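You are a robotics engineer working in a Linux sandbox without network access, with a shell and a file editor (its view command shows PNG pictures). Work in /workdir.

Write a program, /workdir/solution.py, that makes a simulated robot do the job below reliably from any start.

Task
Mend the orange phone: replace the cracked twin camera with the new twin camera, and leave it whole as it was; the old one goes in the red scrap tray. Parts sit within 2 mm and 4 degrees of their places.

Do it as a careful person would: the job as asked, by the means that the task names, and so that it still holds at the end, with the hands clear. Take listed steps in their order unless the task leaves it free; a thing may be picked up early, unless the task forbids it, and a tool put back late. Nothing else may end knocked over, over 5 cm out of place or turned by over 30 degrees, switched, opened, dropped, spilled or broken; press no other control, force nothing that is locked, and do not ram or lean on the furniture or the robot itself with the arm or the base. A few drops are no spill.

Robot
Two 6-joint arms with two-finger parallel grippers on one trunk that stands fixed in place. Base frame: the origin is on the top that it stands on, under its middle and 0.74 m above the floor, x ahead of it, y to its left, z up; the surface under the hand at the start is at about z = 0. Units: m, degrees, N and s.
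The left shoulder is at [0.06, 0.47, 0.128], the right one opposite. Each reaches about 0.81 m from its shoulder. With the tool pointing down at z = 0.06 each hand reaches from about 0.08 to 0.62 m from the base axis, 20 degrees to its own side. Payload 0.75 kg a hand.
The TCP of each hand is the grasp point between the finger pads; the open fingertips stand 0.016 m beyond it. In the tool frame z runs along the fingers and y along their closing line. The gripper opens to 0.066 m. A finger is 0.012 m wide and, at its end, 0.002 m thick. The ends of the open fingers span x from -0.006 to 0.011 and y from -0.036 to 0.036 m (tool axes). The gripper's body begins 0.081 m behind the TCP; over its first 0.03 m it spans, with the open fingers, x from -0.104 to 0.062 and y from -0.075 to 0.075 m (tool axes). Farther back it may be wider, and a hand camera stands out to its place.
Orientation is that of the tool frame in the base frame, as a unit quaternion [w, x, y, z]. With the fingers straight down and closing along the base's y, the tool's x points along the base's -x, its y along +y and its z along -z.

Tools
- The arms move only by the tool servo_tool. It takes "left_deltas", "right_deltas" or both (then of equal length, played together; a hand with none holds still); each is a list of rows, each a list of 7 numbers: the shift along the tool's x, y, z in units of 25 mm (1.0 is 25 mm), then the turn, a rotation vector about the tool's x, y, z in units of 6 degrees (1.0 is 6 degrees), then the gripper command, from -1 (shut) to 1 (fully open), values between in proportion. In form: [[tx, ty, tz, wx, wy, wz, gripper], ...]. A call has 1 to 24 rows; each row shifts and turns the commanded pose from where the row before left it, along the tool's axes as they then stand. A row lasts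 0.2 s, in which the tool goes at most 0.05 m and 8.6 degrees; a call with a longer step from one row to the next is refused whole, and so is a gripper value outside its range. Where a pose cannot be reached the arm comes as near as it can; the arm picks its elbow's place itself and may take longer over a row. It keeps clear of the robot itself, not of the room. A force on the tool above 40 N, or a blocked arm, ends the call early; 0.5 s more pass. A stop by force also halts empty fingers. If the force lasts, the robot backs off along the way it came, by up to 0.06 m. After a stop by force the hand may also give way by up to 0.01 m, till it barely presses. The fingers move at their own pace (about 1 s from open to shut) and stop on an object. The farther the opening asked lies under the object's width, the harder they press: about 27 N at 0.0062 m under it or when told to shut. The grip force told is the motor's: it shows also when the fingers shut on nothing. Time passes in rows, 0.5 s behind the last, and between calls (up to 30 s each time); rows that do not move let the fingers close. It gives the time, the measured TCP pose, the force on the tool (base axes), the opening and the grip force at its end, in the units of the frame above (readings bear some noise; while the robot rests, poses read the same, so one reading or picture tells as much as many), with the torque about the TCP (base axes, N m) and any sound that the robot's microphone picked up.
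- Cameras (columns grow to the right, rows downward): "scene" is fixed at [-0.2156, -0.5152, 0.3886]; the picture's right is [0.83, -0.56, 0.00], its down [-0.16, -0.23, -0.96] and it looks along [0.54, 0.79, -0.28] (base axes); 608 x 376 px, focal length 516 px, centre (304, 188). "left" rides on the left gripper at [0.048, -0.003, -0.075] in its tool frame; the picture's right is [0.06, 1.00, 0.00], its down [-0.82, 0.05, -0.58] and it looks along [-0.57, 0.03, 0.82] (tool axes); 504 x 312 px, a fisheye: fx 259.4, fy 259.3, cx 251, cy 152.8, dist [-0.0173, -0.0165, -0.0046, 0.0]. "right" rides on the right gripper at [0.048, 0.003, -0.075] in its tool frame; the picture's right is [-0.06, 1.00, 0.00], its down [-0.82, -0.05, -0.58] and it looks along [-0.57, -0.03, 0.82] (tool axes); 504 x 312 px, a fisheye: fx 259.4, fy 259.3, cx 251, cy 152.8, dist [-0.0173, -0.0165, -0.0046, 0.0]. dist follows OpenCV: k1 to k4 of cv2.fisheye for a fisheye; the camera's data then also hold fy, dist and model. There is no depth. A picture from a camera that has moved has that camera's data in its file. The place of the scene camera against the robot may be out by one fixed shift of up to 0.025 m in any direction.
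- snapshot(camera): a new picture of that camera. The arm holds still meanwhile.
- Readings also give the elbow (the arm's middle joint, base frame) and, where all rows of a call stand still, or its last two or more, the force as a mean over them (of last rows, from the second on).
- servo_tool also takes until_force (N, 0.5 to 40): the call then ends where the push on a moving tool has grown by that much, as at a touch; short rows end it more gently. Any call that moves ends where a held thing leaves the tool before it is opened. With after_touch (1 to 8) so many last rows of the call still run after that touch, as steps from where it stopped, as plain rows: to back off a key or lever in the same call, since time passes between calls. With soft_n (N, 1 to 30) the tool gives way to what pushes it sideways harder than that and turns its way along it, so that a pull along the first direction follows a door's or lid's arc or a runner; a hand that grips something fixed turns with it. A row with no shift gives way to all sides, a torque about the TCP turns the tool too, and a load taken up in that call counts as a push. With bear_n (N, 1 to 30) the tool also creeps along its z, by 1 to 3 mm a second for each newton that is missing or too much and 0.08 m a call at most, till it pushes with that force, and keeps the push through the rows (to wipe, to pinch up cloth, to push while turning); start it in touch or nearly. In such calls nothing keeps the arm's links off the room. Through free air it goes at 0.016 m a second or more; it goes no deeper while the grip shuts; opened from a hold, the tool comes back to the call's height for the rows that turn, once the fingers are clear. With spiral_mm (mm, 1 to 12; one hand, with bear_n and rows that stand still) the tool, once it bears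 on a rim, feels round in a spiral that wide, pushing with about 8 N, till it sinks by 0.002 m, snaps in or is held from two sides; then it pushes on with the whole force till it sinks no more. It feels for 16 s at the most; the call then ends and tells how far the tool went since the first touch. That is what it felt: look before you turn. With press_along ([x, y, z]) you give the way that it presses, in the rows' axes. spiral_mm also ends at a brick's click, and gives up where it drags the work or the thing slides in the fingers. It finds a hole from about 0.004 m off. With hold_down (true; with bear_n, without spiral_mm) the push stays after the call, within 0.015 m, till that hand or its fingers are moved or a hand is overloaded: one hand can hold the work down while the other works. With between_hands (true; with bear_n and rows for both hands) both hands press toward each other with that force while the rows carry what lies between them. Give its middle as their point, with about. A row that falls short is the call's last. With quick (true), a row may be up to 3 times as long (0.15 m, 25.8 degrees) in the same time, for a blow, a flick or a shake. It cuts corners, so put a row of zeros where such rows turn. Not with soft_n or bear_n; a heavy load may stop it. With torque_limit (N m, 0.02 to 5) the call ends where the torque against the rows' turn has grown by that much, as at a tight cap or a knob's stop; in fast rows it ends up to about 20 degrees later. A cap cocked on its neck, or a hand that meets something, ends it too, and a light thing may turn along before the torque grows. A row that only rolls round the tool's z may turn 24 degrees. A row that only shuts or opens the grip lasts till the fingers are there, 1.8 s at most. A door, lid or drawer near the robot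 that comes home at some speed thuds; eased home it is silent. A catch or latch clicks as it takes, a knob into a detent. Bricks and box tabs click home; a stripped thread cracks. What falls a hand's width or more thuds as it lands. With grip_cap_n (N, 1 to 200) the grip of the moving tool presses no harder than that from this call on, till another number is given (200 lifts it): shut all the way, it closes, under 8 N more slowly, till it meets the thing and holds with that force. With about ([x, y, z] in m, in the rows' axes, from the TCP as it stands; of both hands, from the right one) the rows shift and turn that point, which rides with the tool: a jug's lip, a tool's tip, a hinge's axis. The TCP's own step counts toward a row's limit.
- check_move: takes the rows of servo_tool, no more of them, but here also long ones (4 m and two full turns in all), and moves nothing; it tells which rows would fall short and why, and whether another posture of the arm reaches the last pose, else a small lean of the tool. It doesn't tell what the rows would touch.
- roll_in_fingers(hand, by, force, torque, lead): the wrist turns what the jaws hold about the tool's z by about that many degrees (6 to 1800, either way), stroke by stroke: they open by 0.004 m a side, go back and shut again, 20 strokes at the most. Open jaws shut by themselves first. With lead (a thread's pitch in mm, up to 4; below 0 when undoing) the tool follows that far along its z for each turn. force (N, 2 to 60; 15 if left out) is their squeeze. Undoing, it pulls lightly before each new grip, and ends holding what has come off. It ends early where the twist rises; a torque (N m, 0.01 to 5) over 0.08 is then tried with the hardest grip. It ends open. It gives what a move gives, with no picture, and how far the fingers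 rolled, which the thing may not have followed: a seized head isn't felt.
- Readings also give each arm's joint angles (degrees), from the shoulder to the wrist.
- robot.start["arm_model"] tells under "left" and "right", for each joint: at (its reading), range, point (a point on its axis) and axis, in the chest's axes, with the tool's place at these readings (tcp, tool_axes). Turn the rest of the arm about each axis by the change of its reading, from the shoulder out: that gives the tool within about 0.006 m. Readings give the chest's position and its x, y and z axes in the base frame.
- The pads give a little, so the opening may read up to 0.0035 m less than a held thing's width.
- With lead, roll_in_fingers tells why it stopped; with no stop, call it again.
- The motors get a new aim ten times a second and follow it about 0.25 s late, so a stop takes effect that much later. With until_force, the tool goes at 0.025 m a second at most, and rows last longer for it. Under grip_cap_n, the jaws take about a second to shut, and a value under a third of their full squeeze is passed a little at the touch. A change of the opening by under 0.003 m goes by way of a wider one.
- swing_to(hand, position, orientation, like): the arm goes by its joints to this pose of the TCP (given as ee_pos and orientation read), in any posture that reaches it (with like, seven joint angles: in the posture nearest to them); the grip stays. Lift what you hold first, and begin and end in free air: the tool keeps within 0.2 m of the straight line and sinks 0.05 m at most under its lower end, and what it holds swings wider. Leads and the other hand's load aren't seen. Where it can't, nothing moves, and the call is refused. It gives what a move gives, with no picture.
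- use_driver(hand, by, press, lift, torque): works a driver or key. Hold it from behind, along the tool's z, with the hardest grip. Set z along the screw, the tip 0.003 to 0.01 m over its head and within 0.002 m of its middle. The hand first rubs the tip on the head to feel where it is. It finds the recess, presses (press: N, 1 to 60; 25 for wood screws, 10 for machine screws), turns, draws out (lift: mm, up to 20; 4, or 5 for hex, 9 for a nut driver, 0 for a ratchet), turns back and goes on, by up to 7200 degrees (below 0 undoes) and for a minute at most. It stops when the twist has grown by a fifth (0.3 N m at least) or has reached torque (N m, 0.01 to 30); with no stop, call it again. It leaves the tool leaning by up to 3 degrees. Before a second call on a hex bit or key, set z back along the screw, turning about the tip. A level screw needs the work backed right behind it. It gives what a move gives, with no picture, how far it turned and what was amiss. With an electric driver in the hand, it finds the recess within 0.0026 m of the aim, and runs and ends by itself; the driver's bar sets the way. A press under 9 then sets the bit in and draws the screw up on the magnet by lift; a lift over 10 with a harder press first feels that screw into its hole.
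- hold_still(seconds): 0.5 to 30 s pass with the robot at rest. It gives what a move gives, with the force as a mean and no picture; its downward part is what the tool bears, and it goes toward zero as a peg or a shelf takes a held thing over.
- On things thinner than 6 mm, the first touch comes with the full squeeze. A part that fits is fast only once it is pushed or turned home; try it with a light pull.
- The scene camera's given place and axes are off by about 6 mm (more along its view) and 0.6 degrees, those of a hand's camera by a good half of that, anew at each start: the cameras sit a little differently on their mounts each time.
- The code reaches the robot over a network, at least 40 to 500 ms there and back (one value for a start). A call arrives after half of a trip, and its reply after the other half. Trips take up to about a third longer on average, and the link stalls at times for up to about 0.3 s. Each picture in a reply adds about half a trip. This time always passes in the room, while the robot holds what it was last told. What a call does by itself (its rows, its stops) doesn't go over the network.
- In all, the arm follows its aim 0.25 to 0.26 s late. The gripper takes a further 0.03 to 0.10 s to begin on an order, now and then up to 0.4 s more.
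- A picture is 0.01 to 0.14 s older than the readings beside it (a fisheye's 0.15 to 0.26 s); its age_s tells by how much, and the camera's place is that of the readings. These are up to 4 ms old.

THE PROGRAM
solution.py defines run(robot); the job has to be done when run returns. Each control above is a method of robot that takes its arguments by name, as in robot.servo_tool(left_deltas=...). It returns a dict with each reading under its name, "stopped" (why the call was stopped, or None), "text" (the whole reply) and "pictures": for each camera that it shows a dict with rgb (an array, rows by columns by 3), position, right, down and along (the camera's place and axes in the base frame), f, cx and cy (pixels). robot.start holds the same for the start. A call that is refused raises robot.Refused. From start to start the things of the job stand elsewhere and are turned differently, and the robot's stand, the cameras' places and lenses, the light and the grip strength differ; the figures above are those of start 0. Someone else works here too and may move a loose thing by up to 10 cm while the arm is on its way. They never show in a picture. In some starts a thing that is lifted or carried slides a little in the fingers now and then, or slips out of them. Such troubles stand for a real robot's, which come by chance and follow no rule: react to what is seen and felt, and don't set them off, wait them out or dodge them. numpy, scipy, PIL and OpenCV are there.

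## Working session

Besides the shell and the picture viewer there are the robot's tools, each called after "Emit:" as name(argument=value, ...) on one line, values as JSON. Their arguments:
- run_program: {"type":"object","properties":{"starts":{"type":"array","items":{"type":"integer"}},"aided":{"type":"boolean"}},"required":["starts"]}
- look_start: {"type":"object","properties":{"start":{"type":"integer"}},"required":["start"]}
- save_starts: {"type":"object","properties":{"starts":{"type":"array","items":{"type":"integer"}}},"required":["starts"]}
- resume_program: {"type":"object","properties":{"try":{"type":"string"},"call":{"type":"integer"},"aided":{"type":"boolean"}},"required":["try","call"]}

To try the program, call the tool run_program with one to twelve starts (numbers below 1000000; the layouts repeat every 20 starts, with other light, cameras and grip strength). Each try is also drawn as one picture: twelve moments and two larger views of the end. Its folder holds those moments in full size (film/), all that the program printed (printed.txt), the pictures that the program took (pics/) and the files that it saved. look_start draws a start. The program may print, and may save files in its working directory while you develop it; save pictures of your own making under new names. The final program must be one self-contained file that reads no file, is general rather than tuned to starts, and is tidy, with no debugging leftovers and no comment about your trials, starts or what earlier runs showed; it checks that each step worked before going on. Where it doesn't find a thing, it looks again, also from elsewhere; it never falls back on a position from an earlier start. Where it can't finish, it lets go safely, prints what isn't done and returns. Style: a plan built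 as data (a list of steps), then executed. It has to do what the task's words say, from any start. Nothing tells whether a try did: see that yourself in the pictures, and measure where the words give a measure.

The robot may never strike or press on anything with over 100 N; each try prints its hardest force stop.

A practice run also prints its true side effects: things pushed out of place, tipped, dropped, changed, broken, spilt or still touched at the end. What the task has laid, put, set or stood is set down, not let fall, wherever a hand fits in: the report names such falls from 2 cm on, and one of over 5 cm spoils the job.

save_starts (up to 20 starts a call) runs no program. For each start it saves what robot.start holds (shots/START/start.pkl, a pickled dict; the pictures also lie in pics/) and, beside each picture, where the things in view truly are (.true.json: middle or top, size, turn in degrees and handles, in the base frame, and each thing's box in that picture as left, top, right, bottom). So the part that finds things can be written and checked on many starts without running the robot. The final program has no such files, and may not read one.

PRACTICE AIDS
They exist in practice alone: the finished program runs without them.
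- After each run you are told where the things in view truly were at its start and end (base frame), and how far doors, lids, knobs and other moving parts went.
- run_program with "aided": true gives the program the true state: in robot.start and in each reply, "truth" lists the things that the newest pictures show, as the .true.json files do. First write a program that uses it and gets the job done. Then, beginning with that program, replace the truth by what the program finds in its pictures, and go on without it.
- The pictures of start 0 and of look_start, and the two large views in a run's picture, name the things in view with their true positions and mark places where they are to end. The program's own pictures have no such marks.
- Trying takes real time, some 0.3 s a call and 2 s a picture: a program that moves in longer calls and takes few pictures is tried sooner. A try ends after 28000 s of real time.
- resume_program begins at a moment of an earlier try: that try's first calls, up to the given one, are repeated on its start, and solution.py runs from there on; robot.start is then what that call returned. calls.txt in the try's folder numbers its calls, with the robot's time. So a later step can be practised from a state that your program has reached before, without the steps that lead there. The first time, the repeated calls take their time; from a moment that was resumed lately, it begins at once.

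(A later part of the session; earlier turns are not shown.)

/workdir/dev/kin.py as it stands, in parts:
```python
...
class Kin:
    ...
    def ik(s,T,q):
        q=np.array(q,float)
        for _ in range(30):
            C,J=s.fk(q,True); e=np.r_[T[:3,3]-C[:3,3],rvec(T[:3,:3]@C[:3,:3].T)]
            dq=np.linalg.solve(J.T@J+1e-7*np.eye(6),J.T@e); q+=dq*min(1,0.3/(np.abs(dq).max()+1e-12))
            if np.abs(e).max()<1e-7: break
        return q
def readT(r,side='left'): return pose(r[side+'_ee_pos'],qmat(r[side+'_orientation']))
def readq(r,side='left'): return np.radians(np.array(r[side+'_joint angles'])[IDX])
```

Emit:
run_program(starts=[0,2,9,15], aided=true)

```text
start 0: the program ran to its end; ended at 56 s after 39 calls; force stops 1, the hardest at 40 N; side effects: none; picture: runs/006_start0/film.png
truly, at the start (base frame, m): new twin camera middle [0.19, 0.245, 0.019], turned -65.0 degrees; orange phone cover middle [0.35, 0.1, 0.031], turned -90.0 degrees; cracked twin camera middle [0.397, 0.1, 0.022], turned -90.0 degrees; scrap top [0.31, -0.055, 0.004], turned -90.0 degrees; red scrap tray middle [0.31, -0.055, 0.011], turned -90.0 degrees; camera leaflet middle [0.576, 0.083, 0.133], turned -89.0 degrees; camera rest middle [0.19, 0.245, 0.008], turned -65.0 degrees; front shell middle [0.395, -0.288, 0.019], turned -90.0 degrees; rubber keypad middle [0.27, -0.288, 0.017], turned -90.0 degrees; front parts board middle [0.35, -0.335, 0.008], turned -90.0 degrees; logic board middle [0.395, -0.382, 0.017], turned -90.0 degrees; small display middle [0.27, -0.382, 0.017], turned -90.0 degrees
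truly, at the end (base frame, m): new twin camera middle [0.19, 0.245, 0.019], turned -65.0 degrees; camera bracket middle [0.397, 0.1, 0.024], turned -90.0 degrees; orange phone cover middle [0.35, 0.1, 0.031], turned -90.0 degrees; cracked twin camera middle [0.397, 0.1, 0.022], turned -90.0 degrees; scrap top [0.31, -0.055, 0.004], turned -90.0 degrees; small display middle [0.27, -0.382, 0.017], turned -90.0 degrees; rubber keypad middle [0.27, -0.288, 0.017], turned -90.0 degrees; front parts board middle [0.35, -0.335, 0.008], turned -90.0 degrees; logic board middle [0.395, -0.382, 0.017], turned -90.0 degrees; front shell middle [0.395, -0.288, 0.019], turned -90.0 degrees; camera leaflet middle [0.561, -0.007, 0.133], turned -88.0 degrees; camera rest middle [0.19, 0.245, 0.008], turned -65.0 degrees; red scrap tray middle [0.31, -0.055, 0.011], turned -90.0 degrees; slim battery middle [0.27, -0.647, 0.018], turned -90.0 degrees; keypad phone leaflet middle [0.609, -0.52, 0.133], turned -90.0 degrees; rear parts board middle [0.35, -0.705, 0.008], turned -90.0 degrees
go [ 0.25 -0.35  0.25] err mm [ 3.2  3.8 -1.1] rot [ 0.3438 -0.1146 -0.1146] F [9.1, 6.2, 5.0] None []

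start 2: the program ran to its end; ended at 49 s after 39 calls; force stops 0; side effects: none; picture: runs/006_start2/film.png
truly, at the start (base frame, m): new twin camera middle [0.374, 0.226, 0.019], turned -118.0 degrees; orange phone cover middle [0.35, 0.1, 0.031], turned -90.0 degrees; cracked twin camera middle [0.397, 0.1, 0.022], turned -90.0 degrees; scrap top [0.31, -0.055, 0.004], turned -90.0 degrees; red scrap tray middle [0.31, -0.055, 0.011], turned -90.0 degrees; camera leaflet middle [0.596, 0.084, 0.133], turned -97.0 degrees; front shell middle [0.395, -0.288, 0.019], turned -90.0 degrees; rubber keypad middle [0.27, -0.288, 0.017], turned -90.0 degrees; camera rest middle [0.374, 0.226, 0.008], turned -118.0 degrees; front parts board middle [0.35, -0.335, 0.008], turned -90.0 degrees; logic board middle [0.395, -0.382, 0.017], turned -90.0 degrees; small display middle [0.27, -0.382, 0.017], turned -90.0 degrees
truly, at the end (base frame, m): new twin camera middle [0.374, 0.226, 0.019], turned -118.0 degrees; orange phone cover middle [0.35, 0.1, 0.031], turned -90.0 degrees; scrap top [0.31, -0.055, 0.004], turned -90.0 degrees; camera rest middle [0.374, 0.226, 0.008], turned -118.0 degrees; camera leaflet middle [0.602, 0.084, 0.133], turned -99.0 degrees; small display middle [0.27, -0.382, 0.017], turned -90.0 degrees; rubber keypad middle [0.27, -0.288, 0.017], turned -90.0 degrees; front parts board middle [0.35, -0.335, 0.008], turned -90.0 degrees; logic board middle [0.395, -0.382, 0.017], turned -90.0 degrees; front shell middle [0.395, -0.288, 0.019], turned -90.0 degrees; red scrap tray middle [0.31, -0.055, 0.011], turned -90.0 degrees; slim battery middle [0.27, -0.647, 0.018], turned -90.0 degrees; keypad phone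 leaflet middle [0.609, -0.52, 0.133], turned -90.0 degrees; rear parts board middle [0.35, -0.705, 0.008], turned -90.0 degrees
go [ 0.25 -0.35  0.25] err mm [3.4 2.6 1. ] rot [ 0.2292  0.     -0.2292] F [7.9, 5.8, 4.0] None []

start 9: the program ran to its end; ended at 62 s after 39 calls; force stops 1, the hardest at 40 N; side effects: none; picture: runs/006_start9/film.png
truly, at the start (base frame, m): new twin camera middle [0.175, 0.178, 0.019], turned -81.0 degrees; orange phone cover middle [0.35, 0.1, 0.031], turned -90.0 degrees; cracked twin camera middle [0.397, 0.1, 0.022], turned -90.0 degrees; scrap top [0.31, -0.055, 0.004], turned -90.0 degrees; red scrap tray middle [0.31, -0.055, 0.011], turned -90.0 degrees; front shell middle [0.395, -0.288, 0.019], turned -90.0 degrees; rubber keypad middle [0.27, -0.288, 0.017], turned -90.0 degrees; camera leaflet middle [0.574, 0.197, 0.133], turned -89.0 degrees; camera rest middle [0.175, 0.178, 0.008], turned -81.0 degrees; front parts board middle [0.35, -0.335, 0.008], turned -90.0 degrees; logic board middle [0.395, -0.382, 0.017], turned -90.0 degrees; small display middle [0.27, -0.382, 0.017], turned -90.0 degrees
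truly, at the end (base frame, m): new twin camera middle [0.175, 0.178, 0.019], turned -81.0 degrees; camera bracket middle [0.397, 0.1, 0.024], turned -90.0 degrees; orange phone cover middle [0.35, 0.1, 0.031], turned -90.0 degrees; cracked twin camera middle [0.397, 0.1, 0.022], turned -90.0 degrees; scrap top [0.31, -0.055, 0.004], turned -90.0 degrees; camera leaflet middle [0.612, 0.189, 0.133], turned -96.0 degrees; small display middle [0.27, -0.382, 0.017], turned -90.0 degrees; rubber keypad middle [0.27, -0.288, 0.017], turned -90.0 degrees; front parts board middle [0.35, -0.335, 0.008], turned -90.0 degrees; logic board middle [0.395, -0.382, 0.017], turned -90.0 degrees; front shell middle [0.395, -0.288, 0.019], turned -90.0 degrees; camera rest middle [0.175, 0.178, 0.008], turned -81.0 degrees; red scrap tray middle [0.31, -0.055, 0.011], turned -90.0 degrees; slim battery middle [0.27, -0.647, 0.018], turned -90.0 degrees; keypad phone leaflet middle [0.609, -0.52, 0.133], turned -90.0 degrees; rear parts board middle [0.35, -0.705, 0.008], turned -90.0 degrees
go [ 0.25 -0.35  0.25] err mm [ 0.4  1.9 -0.1] rot [0.3438 0.     0.1146] F [10.4, 6.7, 5.4] None []

start 15: the program ran to its end; ended at 49 s after 39 calls; force stops 1, the hardest at 40 N; side effects: none; picture: runs/006_start15/film.png
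truly, at the start (base frame, m): new twin camera middle [0.187, 0.128, 0.019], turned -54.0 degrees; orange phone cover middle [0.35, 0.1, 0.031], turned -90.0 degrees; cracked twin camera middle [0.397, 0.1, 0.022], turned -90.0 degrees; scrap top [0.31, -0.055, 0.004], turned -90.0 degrees; red scrap tray middle [0.31, -0.055, 0.011], turned -90.0 degrees; camera rest middle [0.187, 0.128, 0.008], turned -54.0 degrees; front shell middle [0.395, -0.288, 0.019], turned -90.0 degrees; rubber keypad middle [0.27, -0.288, 0.017], turned -90.0 degrees; camera leaflet middle [0.587, 0.19, 0.133], turned -97.0 degrees; front parts board middle [0.35, -0.335, 0.008], turned -90.0 degrees; logic board middle [0.395, -0.382, 0.017], turned -90.0 degrees; small display middle [0.27, -0.382, 0.017], turned -90.0 degrees
truly, at the end (base frame, m): new twin camera middle [0.187, 0.128, 0.019], turned -54.0 degrees; camera bracket middle [0.397, 0.1, 0.024], turned -90.0 degrees; orange phone cover middle [0.35, 0.1, 0.031], turned -90.0 degrees; cracked twin camera middle [0.397, 0.1, 0.022], turned -90.0 degrees; scrap top [0.31, -0.055, 0.004], turned -90.0 degrees; camera leaflet middle [0.605, 0.189, 0.133], turned -99.0 degrees; small display middle [0.27, -0.382, 0.017], turned -90.0 degrees; rubber keypad middle [0.27, -0.288, 0.017], turned -90.0 degrees; front parts board middle [0.35, -0.335, 0.008], turned -90.0 degrees; logic board middle [0.395, -0.382, 0.017], turned -90.0 degrees; front shell middle [0.395, -0.288, 0.019], turned -90.0 degrees; camera rest middle [0.187, 0.128, 0.008], turned -54.0 degrees; slim battery middle [0.27, -0.647, 0.018], turned -90.0 degrees; red scrap tray middle [0.31, -0.055, 0.011], turned -90.0 degrees; keypad phone leaflet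 middle [0.609, -0.52, 0.133], turned -90.0 degrees; rear parts board middle [0.35, -0.705, 0.008], turned -90.0 degrees
go [ 0.25 -0.35  0.25] err mm [ 2.5  0.5 -0.7] rot [ 0.6875 -0.4584 -0.1146] F [8.1, 5.7, 5.2] None []
```

```bash
cd /workdir; ls runs
```

```text
002_start0
003_start0
004_start0
005_start0
006_start0
006_start15
006_start2
006_start9
```

```bash
cd /workdir; cat > dev/fr3.py <<'E'
from geo import *
from kin import *
import sys
for run in sys.argv[1:]:
    D=pickle.load(open(run+'/fr.pkl','rb')); K=Kin(D['start']); print(run)
    for e in D['data']:
        r=e['r']; qr=readq(r); T=readT(r)
        qc=K.ik(e['C'],qr); qi=K.ik(T,qr)
        f=lambda v:' '.join('%6.2f'%x for x in v)
        print('%2s'%e['tag'],e['C'][:3,3].round(3),'q',f(np.degrees(qi)),'| c-q',f(np.degrees(qc-qi)),r['left_width'],r['left_wrist_force'] if r['stopped'] else '',r['stopped'] or '')
E
python3 dev/fr3.py runs/006_start0 runs/006_start2 runs/006_start9 | cut -c1-260
```

```text
runs/006_start0
   [0.2  0.42 0.25] q  15.83 -32.94 116.30   3.16 105.83  16.06 | c-q   0.16  -0.57   0.39  -0.29   0.64   0.47 0.0658  
   [0.2  0.42 0.1 ] q  12.58 -17.39 136.71   5.51  84.18  10.59 | c-q   0.00   0.77   0.28  -0.20   0.01   0.25 0.0658  
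 g [0.2  0.42 0.1 ] q  12.57 -17.30 136.75   5.53  84.16  10.57 | c-q   0.01   0.67   0.24  -0.22   0.03   0.27 0.0401  
 g [0.2  0.42 0.1 ] q  12.53 -17.23 136.75   5.51  84.09  10.53 | c-q   0.04   0.60   0.23  -0.20   0.10   0.31 0.0203  
 g [0.2  0.42 0.1 ] q  12.61 -17.13 136.72   5.46  84.14  10.63 | c-q  -0.04   0.51   0.26  -0.15   0.04   0.21 0.0  
   [0.15 0.3  0.12] q  35.55 -26.72 139.66   6.96  76.36  35.38 | c-q  26.54  -1.63  -1.71  -6.93  -5.94  26.65 0.0662 [5.3, -0.9, -0.6] stopped in row 6 (left hand): the arm was blocked (upper arm on something outside); the commanded pose is now the measured 
   [0.15  0.3   0.085] q  36.71 -24.48 144.44   7.34  68.78  35.32 | c-q  25.38  -0.45  -1.58  -7.30  -6.68  26.70 0.0662  
pm [0.164 0.291 0.1  ] q  35.21 -24.32 143.44   8.21  66.90  32.80 | c-q  25.88  -2.61  -2.08  -9.67  -6.30  27.72 0.0662  
pm [0.136 0.311 0.072] q  37.26 -24.18 145.17   7.28  68.52  36.39 | c-q  25.83   1.25  -0.81  -5.74  -4.93  27.13 0.0662  
pm [0.164 0.291 0.1  ] q  34.00 -25.47 142.17   8.94  65.98  30.80 | c-q  27.09  -1.46  -0.81 -10.40  -5.38  29.72 0.0662  
   [0.1  0.15 0.12] q  38.27 -25.49 140.52   9.17  65.89  36.36 | c-q  44.59  22.53 -25.84  -9.12   2.40  46.44 0.0662 [2.3, -0.7, 0.8] stopped in row 3 (left hand): the arm was blocked; the commanded pose is now the measured one
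   [0.1   0.15  0.085] q  39.82 -21.98 144.66   9.70  57.54  36.15 | c-q  43.04  21.91 -26.03  -9.66   3.90  46.64 0.0662  
pm [0.112 0.136 0.104] q  37.35 -22.29 143.17  12.61  57.54  31.23 | c-q  44.51  20.22 -26.05 -14.06   2.41  50.06 0.0662  
pm [0.088 0.165 0.068] q  41.47 -19.91 147.07   7.35  57.26  39.50 | c-q  42.39  21.84 -26.94  -5.80   5.69  44.79 0.0662  
pm [0.112 0.136 0.104] q  37.77 -22.48 143.47  12.54  57.26  31.65 | c-q  44.09  20.41 -26.34 -14.00   2.69  49.64 0.0662  
   [0.3  0.35 0.12] q -11.28   7.44 114.97   7.02  65.53 -12.73 | c-q  37.85 -20.34  10.28  -7.00   2.16  39.25 0.0662  
   [0.3   0.35  0.085] q -11.02   8.40 114.89   6.76  63.87 -12.82 | c-q  37.60 -18.09  14.60  -6.74  -3.63  39.34 0.0662 [0.1, -0.3, -3.7] stopped in row 2 (left hand): the force on the tool passed its limit at 40 N (the readings are from after the stop); the
pm [0.318 0.352 0.102] q -11.51   8.38 113.50   9.34  63.14 -14.67 | c-q  37.09 -20.07  14.49 -10.83  -4.39  39.68 0.0662  
pm [0.281 0.349 0.07 ] q -10.24   8.48 116.13   4.94  65.78 -10.20 | c-q  37.81 -16.17  14.86  -3.42  -4.04  38.21 0.0662  
pm [0.318 0.352 0.102] q -11.50   8.46 113.45   9.21  63.08 -14.71 | c-q  37.07 -20.14  14.54 -10.69  -4.34  39.72 0.0662  
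   [0.397 0.1   0.12 ] q  20.60  27.06  73.93   8.45  81.51  21.53 | c-q  27.07   3.28  -7.16  -8.42   1.42  26.09 0.0662  
   [0.397 0.1   0.085] q  21.25  28.60  76.97   8.56  76.41  21.57 | c-q  26.42   3.09  -5.70  -8.53   0.66  26.05 0.0662  
pm [0.416 0.1   0.111] q  20.27  28.64  75.23   9.12  75.30  19.34 | c-q  26.40   1.05  -5.46 -10.60   0.27  26.78 0.0662  
pm [0.377 0.102 0.061] q  22.79  29.82  79.54   7.86  76.97  23.31 | c-q  25.88   3.88  -6.77  -6.33   1.60  25.81 0.0662  
pm [0.416 0.1   0.111] q  19.96  29.84  75.02   9.39  75.73  19.26 | c-q  26.72  -0.15  -5.25 -10.86  -0.15  26.86 0.0662  
   [ 0.31 -0.02  0.12] q  38.18  26.35  74.58   8.72  81.24  38.70 | c-q  24.79  17.47 -31.55  -8.69  11.94  24.22 0.0662  
   [ 0.31  -0.02   0.085] q  38.90  26.31  77.65   8.66  76.25  38.73 | c-q  24.06  17.55 -28.00  -8.63  10.27  24.19 0.0662  
pm [ 0.329 -0.023  0.113] q  37.44  26.26  75.83   9.32  75.27  36.72 | c-q  24.52  15.60 -27.68 -10.79   9.75  24.70 0.0662  
pm [ 0.291 -0.015  0.059] q  40.45  27.11  80.34   8.33  76.33  40.23 | c-q  23.52  18.74 -29.19  -6.79  11.69  24.19 0.0662  
pm [ 0.329 -0.023  0.113] q  37.38  26.38  76.37   9.08  75.22  36.89 | c-q  24.59  15.48 -28.22 -10.55   9.79  24.53 0.0662  
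   [0.33 0.1  0.14] q  21.41  25.37  75.87  13.93  96.41  22.16 | c-q  27.59   2.35  -7.27  -2.62  -2.79  26.52 0.0662  
   [0.39 0.1  0.07] q  21.79  28.39  80.44   9.16  73.37  20.79 | c-q  26.48   3.14  -5.92  -9.13   0.63  27.43 0.0662  
runs/006_start2
   [0.2  0.42 0.25] q  16.18 -33.26 116.32   3.24 106.11  16.68 | c-q  -0.19  -0.27   0.38  -0.37   0.38  -0.14 0.0663  
   [0.2  0.42 0.1 ] q  12.72 -17.56 136.90   5.66  84.13  10.58 | c-q  -0.15   0.91   0.08  -0.35   0.08   0.26 0.0663  
 g [0.2  0.42 0.1 ] q  12.37 -17.32 136.96   5.78  84.04  10.17 | c-q   0.21   0.67   0.03  -0.47   0.17   0.68 0.0402  
 g [0.2  0.42 0.1 ] q  12.29 -17.26 136.99   5.79  84.07  10.20 | c-q   0.28   0.61  -0.00  -0.48   0.15   0.65 0.0197  
 g [0.2  0.42 0.1 ] q  12.29 -17.26 137.03   5.80  84.02  10.20 | c-q   0.28   0.61  -0.04  -0.48   0.19   0.65 0.0  
   [0.15 0.3  0.12] q  36.42 -26.61 139.55   7.09  76.28  35.99 | c-q  25.68  -1.76  -1.59  -7.05  -5.84  26.07 0.066 [3.9, 0.9, -1.9] stopped in row 6 (left hand): the arm was blocked (upper arm on something outside); the commanded pose is now the measured on
   [0.15  0.3   0.085] q  37.36 -24.24 144.35   7.53  68.66  35.88 | c-q  24.75  -0.72  -1.48  -7.48  -6.53  26.17 0.066  
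pm [0.164 0.291 0.1  ] q  36.01 -24.63 143.51   8.21  66.96  33.41 | c-q  25.09  -2.33  -2.14  -9.66  -6.33  27.14 0.066  
pm [0.136 0.311 0.072] q  38.22 -24.01 144.97   7.26  68.86  36.94 | c-q  24.89   1.05  -0.61  -5.72  -5.23  26.61 0.066  
pm [0.164 0.291 0.1  ] q  34.92 -25.35 142.38   8.99  65.94  31.57 | c-q  26.18  -1.61  -1.02 -10.45  -5.32  28.98 0.066  
   [0.1  0.15 0.12] q  40.95 -24.88 139.86   8.59  66.16  38.85 | c-q  41.92  21.91 -25.17  -8.55   2.14  43.97 0.066 [4.8, -6.1, 3.0] stopped in row 3 (left hand): the arm was blocked; the commanded pose is now the measured one
   [0.1   0.15  0.085] q  42.41 -21.69 144.17   9.22  57.98  38.94 | c-q  40.46  21.60 -25.53  -9.18   3.48  43.87 0.066  
pm [0.112 0.136 0.104] q  39.76 -22.04 142.95  12.07  57.49  33.81 | c-q  42.12  19.96 -25.81 -13.52   2.47  47.50 0.066  
pm [0.088 0.165 0.068] q  43.87 -20.07 146.59   7.14  57.48  41.85 | c-q  40.00  21.99 -26.45  -5.60   5.48  42.46 0.066  
pm [0.112 0.136 0.104] q  39.81 -22.42 143.03  11.84  57.72  34.15 | c-q  42.07  20.33 -25.90 -13.29   2.24  47.17 0.066  
   [0.3  0.35 0.12] q -11.53   6.81 115.52   5.90  65.37 -11.98 | c-q  38.11 -19.73   9.74  -5.89   2.34  38.51 0.066  
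   [0.3   0.35  0.085] q -11.30  10.24 117.54   5.76  58.95 -13.34 | c-q  37.87 -19.95  11.96  -5.74   1.31  39.87 0.066  
pm [0.318 0.352 0.102] q -11.80  10.27 117.18   8.21  57.51 -14.84 | c-q  37.38 -21.98  10.82  -9.69   1.25  39.86 0.066  
pm [0.281 0.349 0.07 ] q -10.55  11.28 119.40   3.15  59.31 -10.71 | c-q  38.12 -19.00  11.60  -1.63   2.45  38.73 0.066  
pm [0.318 0.352 0.102] q -11.83  11.06 117.48   8.11  57.45 -14.87 | c-q  37.40 -22.77  10.52  -9.59   1.31  39.89 0.066  
   [0.397 0.1   0.12 ] q  20.98  27.99  80.31   7.65  75.63  19.93 | c-q  26.69   2.34 -13.52  -7.62   7.28  27.70 0.066  
   [0.397 0.1   0.085] q  21.55  29.87  82.81   7.90  70.59  20.04 | c-q  26.13   1.81 -11.52  -7.87   6.47  27.59 0.066  
pm [0.416 0.1   0.111] q  20.15  29.91  81.58   8.69  69.53  17.79 | c-q  26.52  -0.23 -11.79 -10.16   6.03  28.33 0.066  
pm [0.377 0.102 0.061] q  23.10  31.16  85.66   7.32  70.75  21.91 | c-q  25.57   2.51 -12.87  -5.79   7.81  27.22 0.066  
pm [0.416 0.1   0.111] q  20.42  30.85  81.70   8.71  69.42  18.10 | c-q  26.25  -1.17 -11.91 -10.17   6.15  28.03 0.066  
   [ 0.31 -0.02  0.12] q  38.65  26.61  82.42   8.37  74.69  37.40 | c-q  24.31  17.19 -39.35  -8.33  18.47  25.53 0.066  
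   [ 0.31  -0.02   0.085] q  39.31  26.55  85.06   8.69  69.78  37.43 | c-q  23.66  17.29 -35.37  -8.65  16.72  25.50 0.066  
pm [ 0.329 -0.023  0.113] q  37.90  26.53  83.64   8.98  68.59  36.04 | c-q  24.07  15.31 -35.45 -10.44  16.41  25.39 0.066  
pm [ 0.291 -0.015  0.059] q  41.07  28.30  86.42   7.89  70.13  39.98 | c-q  22.90  17.54 -35.23  -6.35  17.87  24.44 0.066  
pm [ 0.329 -0.023  0.113] q  38.06  27.77  82.39   8.79  69.11  36.42 | c-q  23.91  14.07 -34.20 -10.26  15.89  25.00 0.066  
   [0.33 0.1  0.14] q  21.82  26.14  82.94  12.81  90.24  20.70 | c-q  27.17   1.56 -14.33  -1.49   3.37  27.99 0.066  
   [0.39 0.1  0.07] q  22.14  30.03  85.73   8.02  67.61  20.08 | c-q  26.14   1.48 -11.20  -7.99   6.37  28.14 0.066  
runs/006_start9
   [0.2  0.42 0.25] q  15.87 -33.24 116.24   3.19 106.18  16.24 | c-q   0.09  -0.27   0.42  -0.32   0.32   0.26 0.066  
   [0.2  0.42 0.1 ] q  12.98 -16.95 136.68   5.66  83.85  11.27 | c-q  -0.43   0.30   0.27  -0.36   0.39  -0.44 0.066  
 g [0.2  0.42 0.1 ] q  12.63 -16.87 136.79   5.85  83.73  10.72 | c-q  -0.07   0.22   0.16  -0.55   0.51   0.10 0.0399  
 g [0.2  0.42 0.1 ] q  12.71 -16.88 136.87   5.78  83.68  10.83 | c-q  -0.16   0.23   0.09  -0.47   0.56  -0.00 0.0201  
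 g [0.2  0.42 0.1 ] q  12.70 -16.92 136.91   5.77  83.69  10.82 | c-q  -0.15   0.27   0.05  -0.47   0.55   0.01 0.0  
   [0.15 0.3  0.12] q  36.50 -26.68 140.03   7.31  76.01  36.53 | c-q  25.57  -1.72  -2.09  -7.26  -5.53  25.48 0.0658 [1.7, 1.2, -1.4] stopped in row 6 (left hand): the arm was blocked (upper arm on something outside); the commanded pose is now the measured o
   [0.15  0.3   0.085] q  37.77 -24.86 144.94   7.54  68.67  36.74 | c-q  24.30  -0.14  -2.08  -7.49  -6.51  25.26 0.0658  
pm [0.164 0.291 0.1  ] q  36.34 -24.71 144.07   8.18  66.62  34.38 | c-q  24.73  -2.28  -2.71  -9.63  -5.96  26.13 0.0658  
pm [0.136 0.311 0.072] q  37.64 -24.52 145.44   7.65  68.07  37.06 | c-q  25.43   1.53  -1.08  -6.10  -4.41  26.45 0.0658  
pm [0.164 0.291 0.1  ] q  34.44 -25.89 142.89   9.26  65.32  31.38 | c-q  26.63  -1.10  -1.53 -10.71  -4.66  29.12 0.0658  
   [0.1  0.15 0.12] q  39.34 -25.42 140.35   9.14  65.60  37.08 | c-q  43.51  22.42 -25.66  -9.09   2.72  45.71 0.0658 [4.4, -5.6, 2.3] stopped in row 3 (left hand): the arm was blocked; the commanded pose is now the measured one
   [0.1   0.15  0.085] q  40.37 -22.07 144.51   9.62  57.60  36.88 | c-q  42.49  21.95 -25.86  -9.56   3.88  45.90 0.0658  
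pm [0.112 0.136 0.104] q  37.94 -22.55 143.38  12.84  57.33  32.04 | c-q  43.91  20.43 -26.23 -14.28   2.65  49.25 0.0658  
pm [0.088 0.165 0.068] q  42.59 -19.68 147.35   7.48  56.21  40.82 | c-q  41.26  21.56 -27.20  -5.92   6.77  43.47 0.0658  
pm [0.112 0.136 0.104] q  37.89 -21.77 143.15  12.85  56.69  31.99 | c-q  43.96  19.65 -26.00 -14.29   3.29  49.30 0.0658  
   [0.3  0.35 0.12] q -11.51   6.11 117.49   6.77  63.97 -13.09 | c-q  38.06 -19.03   7.75  -6.74   3.77  39.59 0.0658 [11.7, 1.3, -0.2] stopped in row 12 (left hand): the force on the tool passed its limit at 40 N (the readings are from after the stop); the c
   [0.3   0.35  0.085] q -11.12   8.29 120.87   7.08  56.96 -13.51 | c-q  37.67 -18.01   8.61  -7.05   3.33  40.00 0.0658  
pm [0.318 0.352 0.102] q -12.02   8.38 120.00   9.65  55.93 -16.86 | c-q  37.57 -20.10   7.98 -11.12   2.86  41.86 0.0658  
pm [0.281 0.349 0.07 ] q -10.33   9.19 121.98   5.45  57.78 -11.35 | c-q  37.89 -16.91   9.00  -3.92   4.00  39.34 0.0658  
pm [0.318 0.352 0.102] q -11.73   8.97 119.86   9.45  55.84 -16.26 | c-q  37.28 -20.69   8.12 -10.92   2.95  41.25 0.0658  
   [0.397 0.1   0.12 ] q  21.79  26.17  81.68   8.55  74.76  21.37 | c-q  25.87   4.15 -14.90  -8.51   8.18  26.24 0.0658  
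   [0.397 0.1   0.085] q  22.68  28.22  83.91   8.87  69.67  21.13 | c-q  24.99   3.45 -12.63  -8.83   7.42  26.48 0.0658  
pm [0.416 0.1   0.111] q  21.42  28.19  83.24   9.53  68.03  19.22 | c-q  25.24   1.48 -13.46 -10.99   7.56  26.89 0.0658  
pm [0.377 0.102 0.061] q  24.26  29.69  86.63   8.26  69.80  23.24 | c-q  24.40   3.98 -13.85  -6.72   8.78  25.87 0.0658  
pm [0.416 0.1   0.111] q  21.36  29.07  83.35   9.49  68.16  19.34 | c-q  25.30   0.60 -13.58 -10.95   7.43  26.77 0.0658  
   [ 0.31 -0.02  0.12] q  40.09  25.78  81.95   8.68  74.37  39.50 | c-q  22.87  18.02 -38.90  -8.64  18.80  23.42 0.0658  
   [ 0.31  -0.02   0.085] q  40.77  25.74  84.27   8.83  69.65  39.62 | c-q  22.19  18.08 -34.59  -8.79  16.87  23.29 0.0658  
pm [ 0.329 -0.023  0.113] q  39.29  25.66  83.65   9.34  68.03  37.78 | c-q  22.67  16.17 -35.47 -10.80  16.98  23.63 0.0658  
pm [ 0.291 -0.015  0.059] q  42.31  27.89  85.91   8.55  70.10  41.14 | c-q  21.65  17.93 -34.73  -7.01  17.92  23.27 0.0658  
pm [ 0.329 -0.023  0.113] q  39.31  26.03  83.40   9.25  68.56  37.75 | c-q  22.65  15.80 -35.22 -10.71  16.46  23.66 0.0658  
   [0.33 0.1  0.14] q  22.73  24.48  84.20  14.20  89.16  21.41 | c-q  26.25   3.23 -15.61  -2.88   4.48  27.27 0.0658  
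   [0.39 0.1  0.07] q  23.34  28.30  87.43   9.15  66.37  21.42 | c-q  24.92   3.21 -12.90  -9.11   7.63  26.78 0.0658  
```

View /workdir/runs/006_start0/film.png

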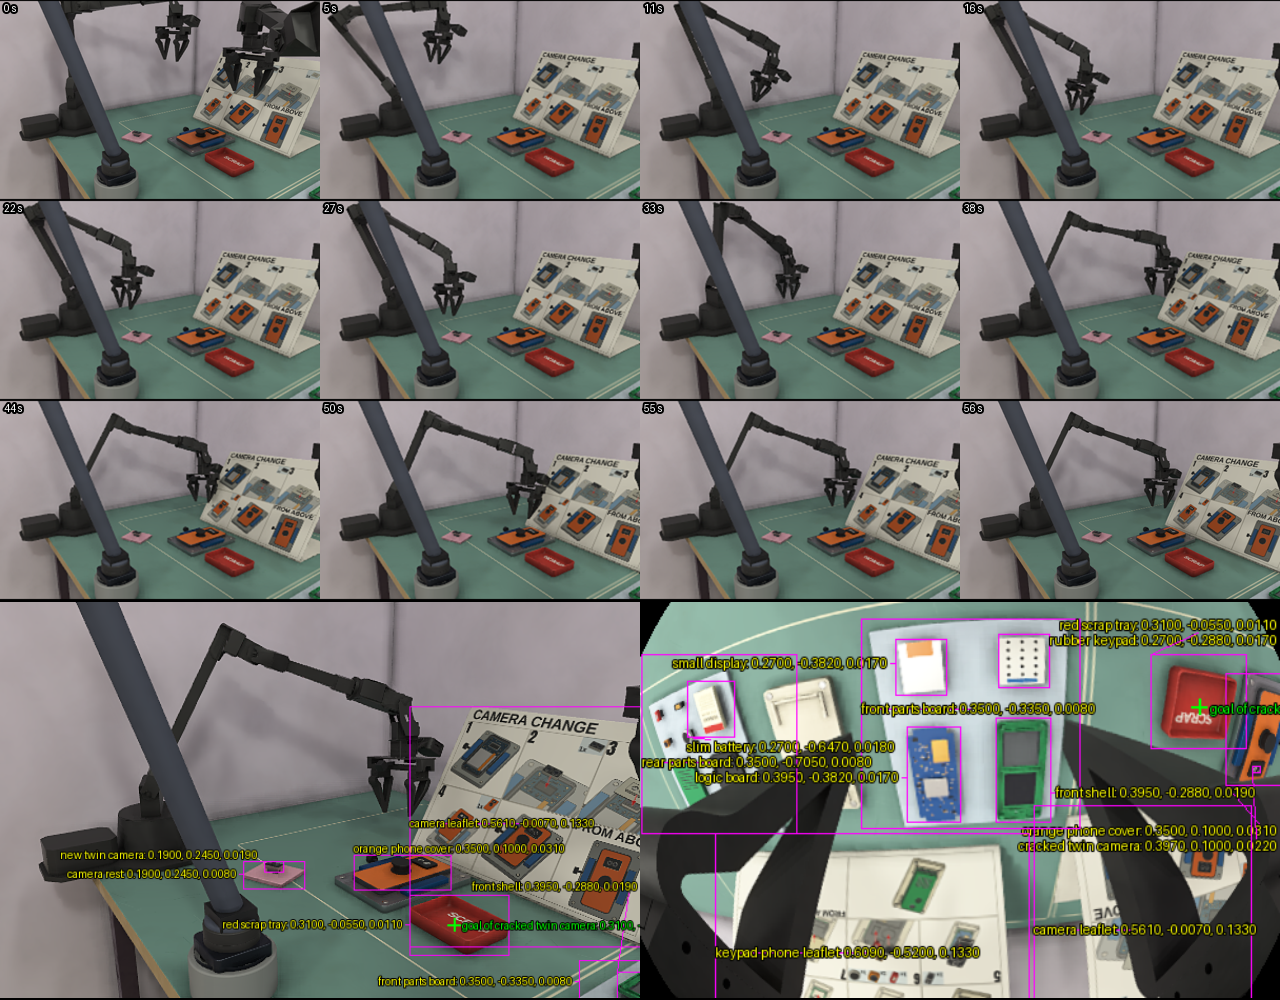

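```bash
cd /workdir && ls -la . dev runs && cat dev/geo.py dev/kin.py dev/lib0.py
```

```text
.:
total 36
drwxr-xr-x  7 agent agent 4096 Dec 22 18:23 .
drwxr-xr-x 22 root  root  4096 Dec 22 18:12 ..
drwxr-xr-x  2 agent agent 4096 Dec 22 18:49 dev
drwxr-xr-x  2 agent agent 4096 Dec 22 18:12 pics
drwxr-xr-x 10 agent agent 4096 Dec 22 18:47 runs
drwxr-xr-x 22 agent agent 4096 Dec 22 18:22 shots
-rw-r--r--  1 agent agent 5497 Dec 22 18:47 solution.py
drwxr-xr-x  3 agent agent 4096 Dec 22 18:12 start0

dev:
total 16768
drwxr-xr-x 2 agent agent    4096 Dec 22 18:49 .
drwxr-xr-x 7 agent agent    4096 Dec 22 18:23 ..
-rw-r--r-- 1 agent agent 4351478 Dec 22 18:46 a.png
-rw-r--r-- 1 agent agent 4043193 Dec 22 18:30 b.png
-rw-r--r-- 1 agent agent    4381 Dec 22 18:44 ba1.py
-rw-r--r-- 1 agent agent 2178823 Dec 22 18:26 c.png
-rw-r--r-- 1 agent agent    2825 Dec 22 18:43 edge.py
-rw-r--r-- 1 agent agent    2368 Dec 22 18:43 fmask.png
-rw-r--r-- 1 agent agent     306 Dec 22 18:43 fmask.py
-rw-r--r-- 1 agent agent     488 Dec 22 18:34 fr1.py
-rw-r--r-- 1 agent agent     616 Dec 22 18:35 fr2.py
-rw-r--r-- 1 agent agent     489 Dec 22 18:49 fr3.py
-rw-r--r-- 1 agent agent    2216 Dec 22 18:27 geo.py
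-rw-r--r-- 1 agent agent    1505 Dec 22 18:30 kin.py
-rw-r--r-- 1 agent agent    2319 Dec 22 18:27 lib0.py
-rw-r--r-- 1 agent agent     557 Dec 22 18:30 logm.py
-rw-r--r-- 1 agent agent 3225364 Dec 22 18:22 m0.png
-rw-r--r-- 1 agent agent 3290278 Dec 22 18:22 m1.png
-rw-r--r-- 1 agent agent     663 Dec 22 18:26 mont.py
-rw-r--r-- 1 agent agent     448 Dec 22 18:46 t1.py
-rw-r--r-- 1 agent agent     551 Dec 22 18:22 tab.py

runs:
total 40
drwxr-xr-x 10 agent agent 4096 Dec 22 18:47 .
drwxr-xr-x  7 agent agent 4096 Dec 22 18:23 ..
drwxr-xr-x  4 agent agent 4096 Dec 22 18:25 002_start0
drwxr-xr-x  4 agent agent 4096 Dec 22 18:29 003_start0
drwxr-xr-x  4 agent agent 4096 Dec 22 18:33 004_start0
drwxr-xr-x  4 agent agent 4096 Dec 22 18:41 005_start0
drwxr-xr-x  4 agent agent 4096 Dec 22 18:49 006_start0
drwxr-xr-x  4 agent agent 4096 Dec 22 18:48 006_start15
drwxr-xr-x  4 agent agent 4096 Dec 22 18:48 006_start2
drwxr-xr-x  4 agent agent 4096 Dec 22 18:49 006_start9
import numpy as np, cv2, json, pickle
from scipy.spatial.transform import Rotation as Rot
from scipy.optimize import least_squares
np.set_printoptions(precision=4, suppress=True, linewidth=200)
def loadpic(path):
    d=json.load(open(path.replace('.png','.json')))
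    d['rgb']=cv2.imread(path)[...,::-1].copy()
    return d
def campose(d):
    R=np.array([d['right'],d['down'],d['along']]).T
    u,_,v=np.linalg.svd(R); T=np.eye(4); T[:3,:3]=u@v; T[:3,3]=d['position']; return T
def proj(d,T,P):
    Q=(np.asarray(P)-T[:3,3])@T[:3,:3]
    if d.get('model')=='fisheye':
        r=np.hypot(Q[...,0],Q[...,1])+1e-12; th=np.arctan2(r,Q[...,2]); k=d['dist']; t2=th*th
        td=th*(1+t2*(k[0]+t2*(k[1]+t2*(k[2]+t2*k[3]))))
        return np.stack([d['cx']+d['f']*td*Q[...,0]/r,d['cy']+d['fy']*td*Q[...,1]/r],-1)
    return np.stack([d['cx']+d['f']*Q[...,0]/Q[...,2],d['cy']+d['f']*Q[...,1]/Q[...,2]],-1)
def rays(d,uv):
    uv=np.asarray(uv,float)
    x=(uv[...,0]-d['cx'])/d['f']; y=(uv[...,1]-d['cy'])/d.get('fy',d['f'])
    if d.get('model')=='fisheye':
        td=np.hypot(x,y)+1e-12; th=td.copy(); k=d['dist']
        for _ in range(8):
            t2=th*th; th=td/(1+t2*(k[0]+t2*(k[1]+t2*(k[2]+t2*k[3]))))
        return np.stack([np.sin(th)*x/td,np.sin(th)*y/td,np.cos(th)],-1)
    v=np.stack([x,y,np.ones_like(x)],-1); return v/np.linalg.norm(v,axis=-1,keepdims=True)
def onplane(d,T,uv,z):
    r=rays(d,uv)@T[:3,:3].T; return T[:3,3]+r*((z-T[2,3])/r[...,2])[...,None]
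def se3(x):
    T=np.eye(4); T[:3,:3]=Rot.from_rotvec(x[3:6]).as_matrix(); T[:3,3]=x[:3]; return T
def ortho(d,T,c,half,z,res,grid=0.01):
    xs=np.arange(half[0],-half[0],-res)+c[0]; ys=np.arange(half[1],-half[1],-res)+c[1]
    X,Y=np.meshgrid(xs,ys,indexing='ij'); P=np.stack([X,Y,np.full_like(X,z)],-1)
    uv=proj(d,T,P).astype(np.float32)
    im=cv2.remap(d['rgb'],uv[...,0],uv[...,1],cv2.INTER_CUBIC)[...,::-1].copy()
    if grid:
        for gx in np.arange(-int(half[0]/grid),int(half[0]/grid)+1)*grid:
            for gy in np.arange(-int(half[1]/grid),int(half[1]/grid)+1)*grid:
                cv2.circle(im,(int(round((half[1]-gy)/res)),int(round((half[0]-gx)/res))),1 if abs(gx)+abs(gy)>1e-9 else 3,(0,255,255),-1)
    return im
import numpy as np
from scipy.spatial.transform import Rotation as Rot
IDX=[0,1,3,4,5,6]
def pose(p,R):
    T=np.eye(4); T[:3,:3]=R; T[:3,3]=p; return T
def qmat(q): return Rot.from_quat([q[1],q[2],q[3],q[0]]).as_matrix()
def rvec(R): return Rot.from_matrix(R).as_rotvec()
class Kin:
    def __init__(s,start,side='left'):
        m=start['arm_model'][side]; c=np.array(start['chest position'])
        s.q0=np.radians(np.array(m['at'])[IDX]); s.pt=np.array(m['point'])[IDX]+c
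        s.ax=np.array(m['axis'])[IDX]; s.ax/=np.linalg.norm(s.ax,axis=1,keepdims=True)
        u,_,v=np.linalg.svd(np.array(m['tool_axes']).T); s.T0=pose(np.array(m['tcp'])+c,u@v)
    def fk(s,q,jac=False):
        T=np.eye(4); A=[];P=[]
        for a,p,d in zip(s.ax,s.pt,q-s.q0):
            A.append(T[:3,:3]@a); P.append(T[:3,:3]@p+T[:3,3])
            R=Rot.from_rotvec(a*d).as_matrix(); T=T@pose(p-R@p,R)
        T=T@s.T0
        if not jac: return T
        A=np.array(A); return T,np.vstack([np.cross(A,T[:3,3]-np.array(P)).T,A.T])
    def ik(s,T,q):
        q=np.array(q,float)
        for _ in range(30):
            C,J=s.fk(q,True); e=np.r_[T[:3,3]-C[:3,3],rvec(T[:3,:3]@C[:3,:3].T)]
            dq=np.linalg.solve(J.T@J+1e-7*np.eye(6),J.T@e); q+=dq*min(1,0.3/(np.abs(dq).max()+1e-12))
            if np.abs(e).max()<1e-7: break
        return q
def readT(r,side='left'): return pose(r[side+'_ee_pos'],qmat(r[side+'_orientation']))
def readq(r,side='left'): return np.radians(np.array(r[side+'_joint angles'])[IDX])
import numpy as np, cv2, pickle, math
from scipy.spatial.transform import Rotation as Rot
np.set_printoptions(precision=4, suppress=True, linewidth=200)
def qmat(q): return Rot.from_quat([q[1],q[2],q[3],q[0]]).as_matrix()
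DOWN=np.diag([-1.,1.,-1.])
def down(yaw=0,pitch=0):
    return Rot.from_euler('z',yaw,degrees=True).as_matrix()@Rot.from_euler('y',pitch,degrees=True).as_matrix()@DOWN
class Arm:
    def __init__(s,robot,side):
        s.robot=robot; s.side=side; s.last=robot.start; s.g=1.0
    @property
    def p(s): return np.array(s.last[s.side+'_ee_pos'])
    @property
    def R(s): return qmat(s.last[s.side+'_orientation'])
    def rows(s,p,R,step=0.03,turn=7,g=None):
        p0,R0=s.p,s.R
        rv=Rot.from_matrix(R0.T@R).as_rotvec()
        n=max(1,int(math.ceil(max(np.linalg.norm(p-p0)/step,np.degrees(np.linalg.norm(rv))/turn))))
        out=[];Rc=R0
        for i in range(n):
            d=Rc.T@((p-p0)/n)
            out.append(list(d/0.025)+list(np.degrees(rv)/n/6)+[s.g])
            Rc=Rc@Rot.from_rotvec(rv/n).as_matrix()
        return out
    def send(s,rows,**k):
        for i in range(0,len(rows),24):
            s.last=s.robot.servo_tool(**{s.side+'_deltas':[[float(v) for v in r] for r in rows[i:i+24]]},**k)
        return s.last
    def go(s,p,R,**k):
        p=np.array(p,float)
        r=s.send(s.rows(p,R),**k)
        print('go',p,'err mm',(s.p-p)*1000,'rot',np.degrees(Rot.from_matrix(s.R@R.T).as_rotvec()),'F',r[s.side+'_wrist_force'],r['stopped'],list(r.get('pictures',{}).keys()))
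        return r
    def at(s,p,R,n=3,tol=0.0006):
        for i in range(n):
            r=s.go(p,R)
            if np.linalg.norm(s.p-p)<tol: break
        return r
    def grip(s,g,n=2,**k):
        s.g=g
        r=s.send([[0,0,0,0,0,0,g]]*n,**k)
        print('grip',g,r[s.side+'_width'],r[s.side+'_finger_force'],r['text'].split('time_s')[0])
        return r
LOG=[]
def snap(robot,a,tag=''):
    r=robot.snapshot(camera='left'); r['tag']=tag; r['read']={k:v for k,v in a.last.items() if k not in('pictures','truth')}; LOG.append(r)
    print('snap',len(LOG)-1,tag,[(t['name'],t['centre'],t['yaw'],t['tilt']) for t in r.get('truth',[]) if 'centre' in t and ('twin' in t['name'] or 'cover' in t['name'] or 'bracket' in t['name'])])
    pickle.dump(LOG,open('log.pkl','wb'))
    return r
```

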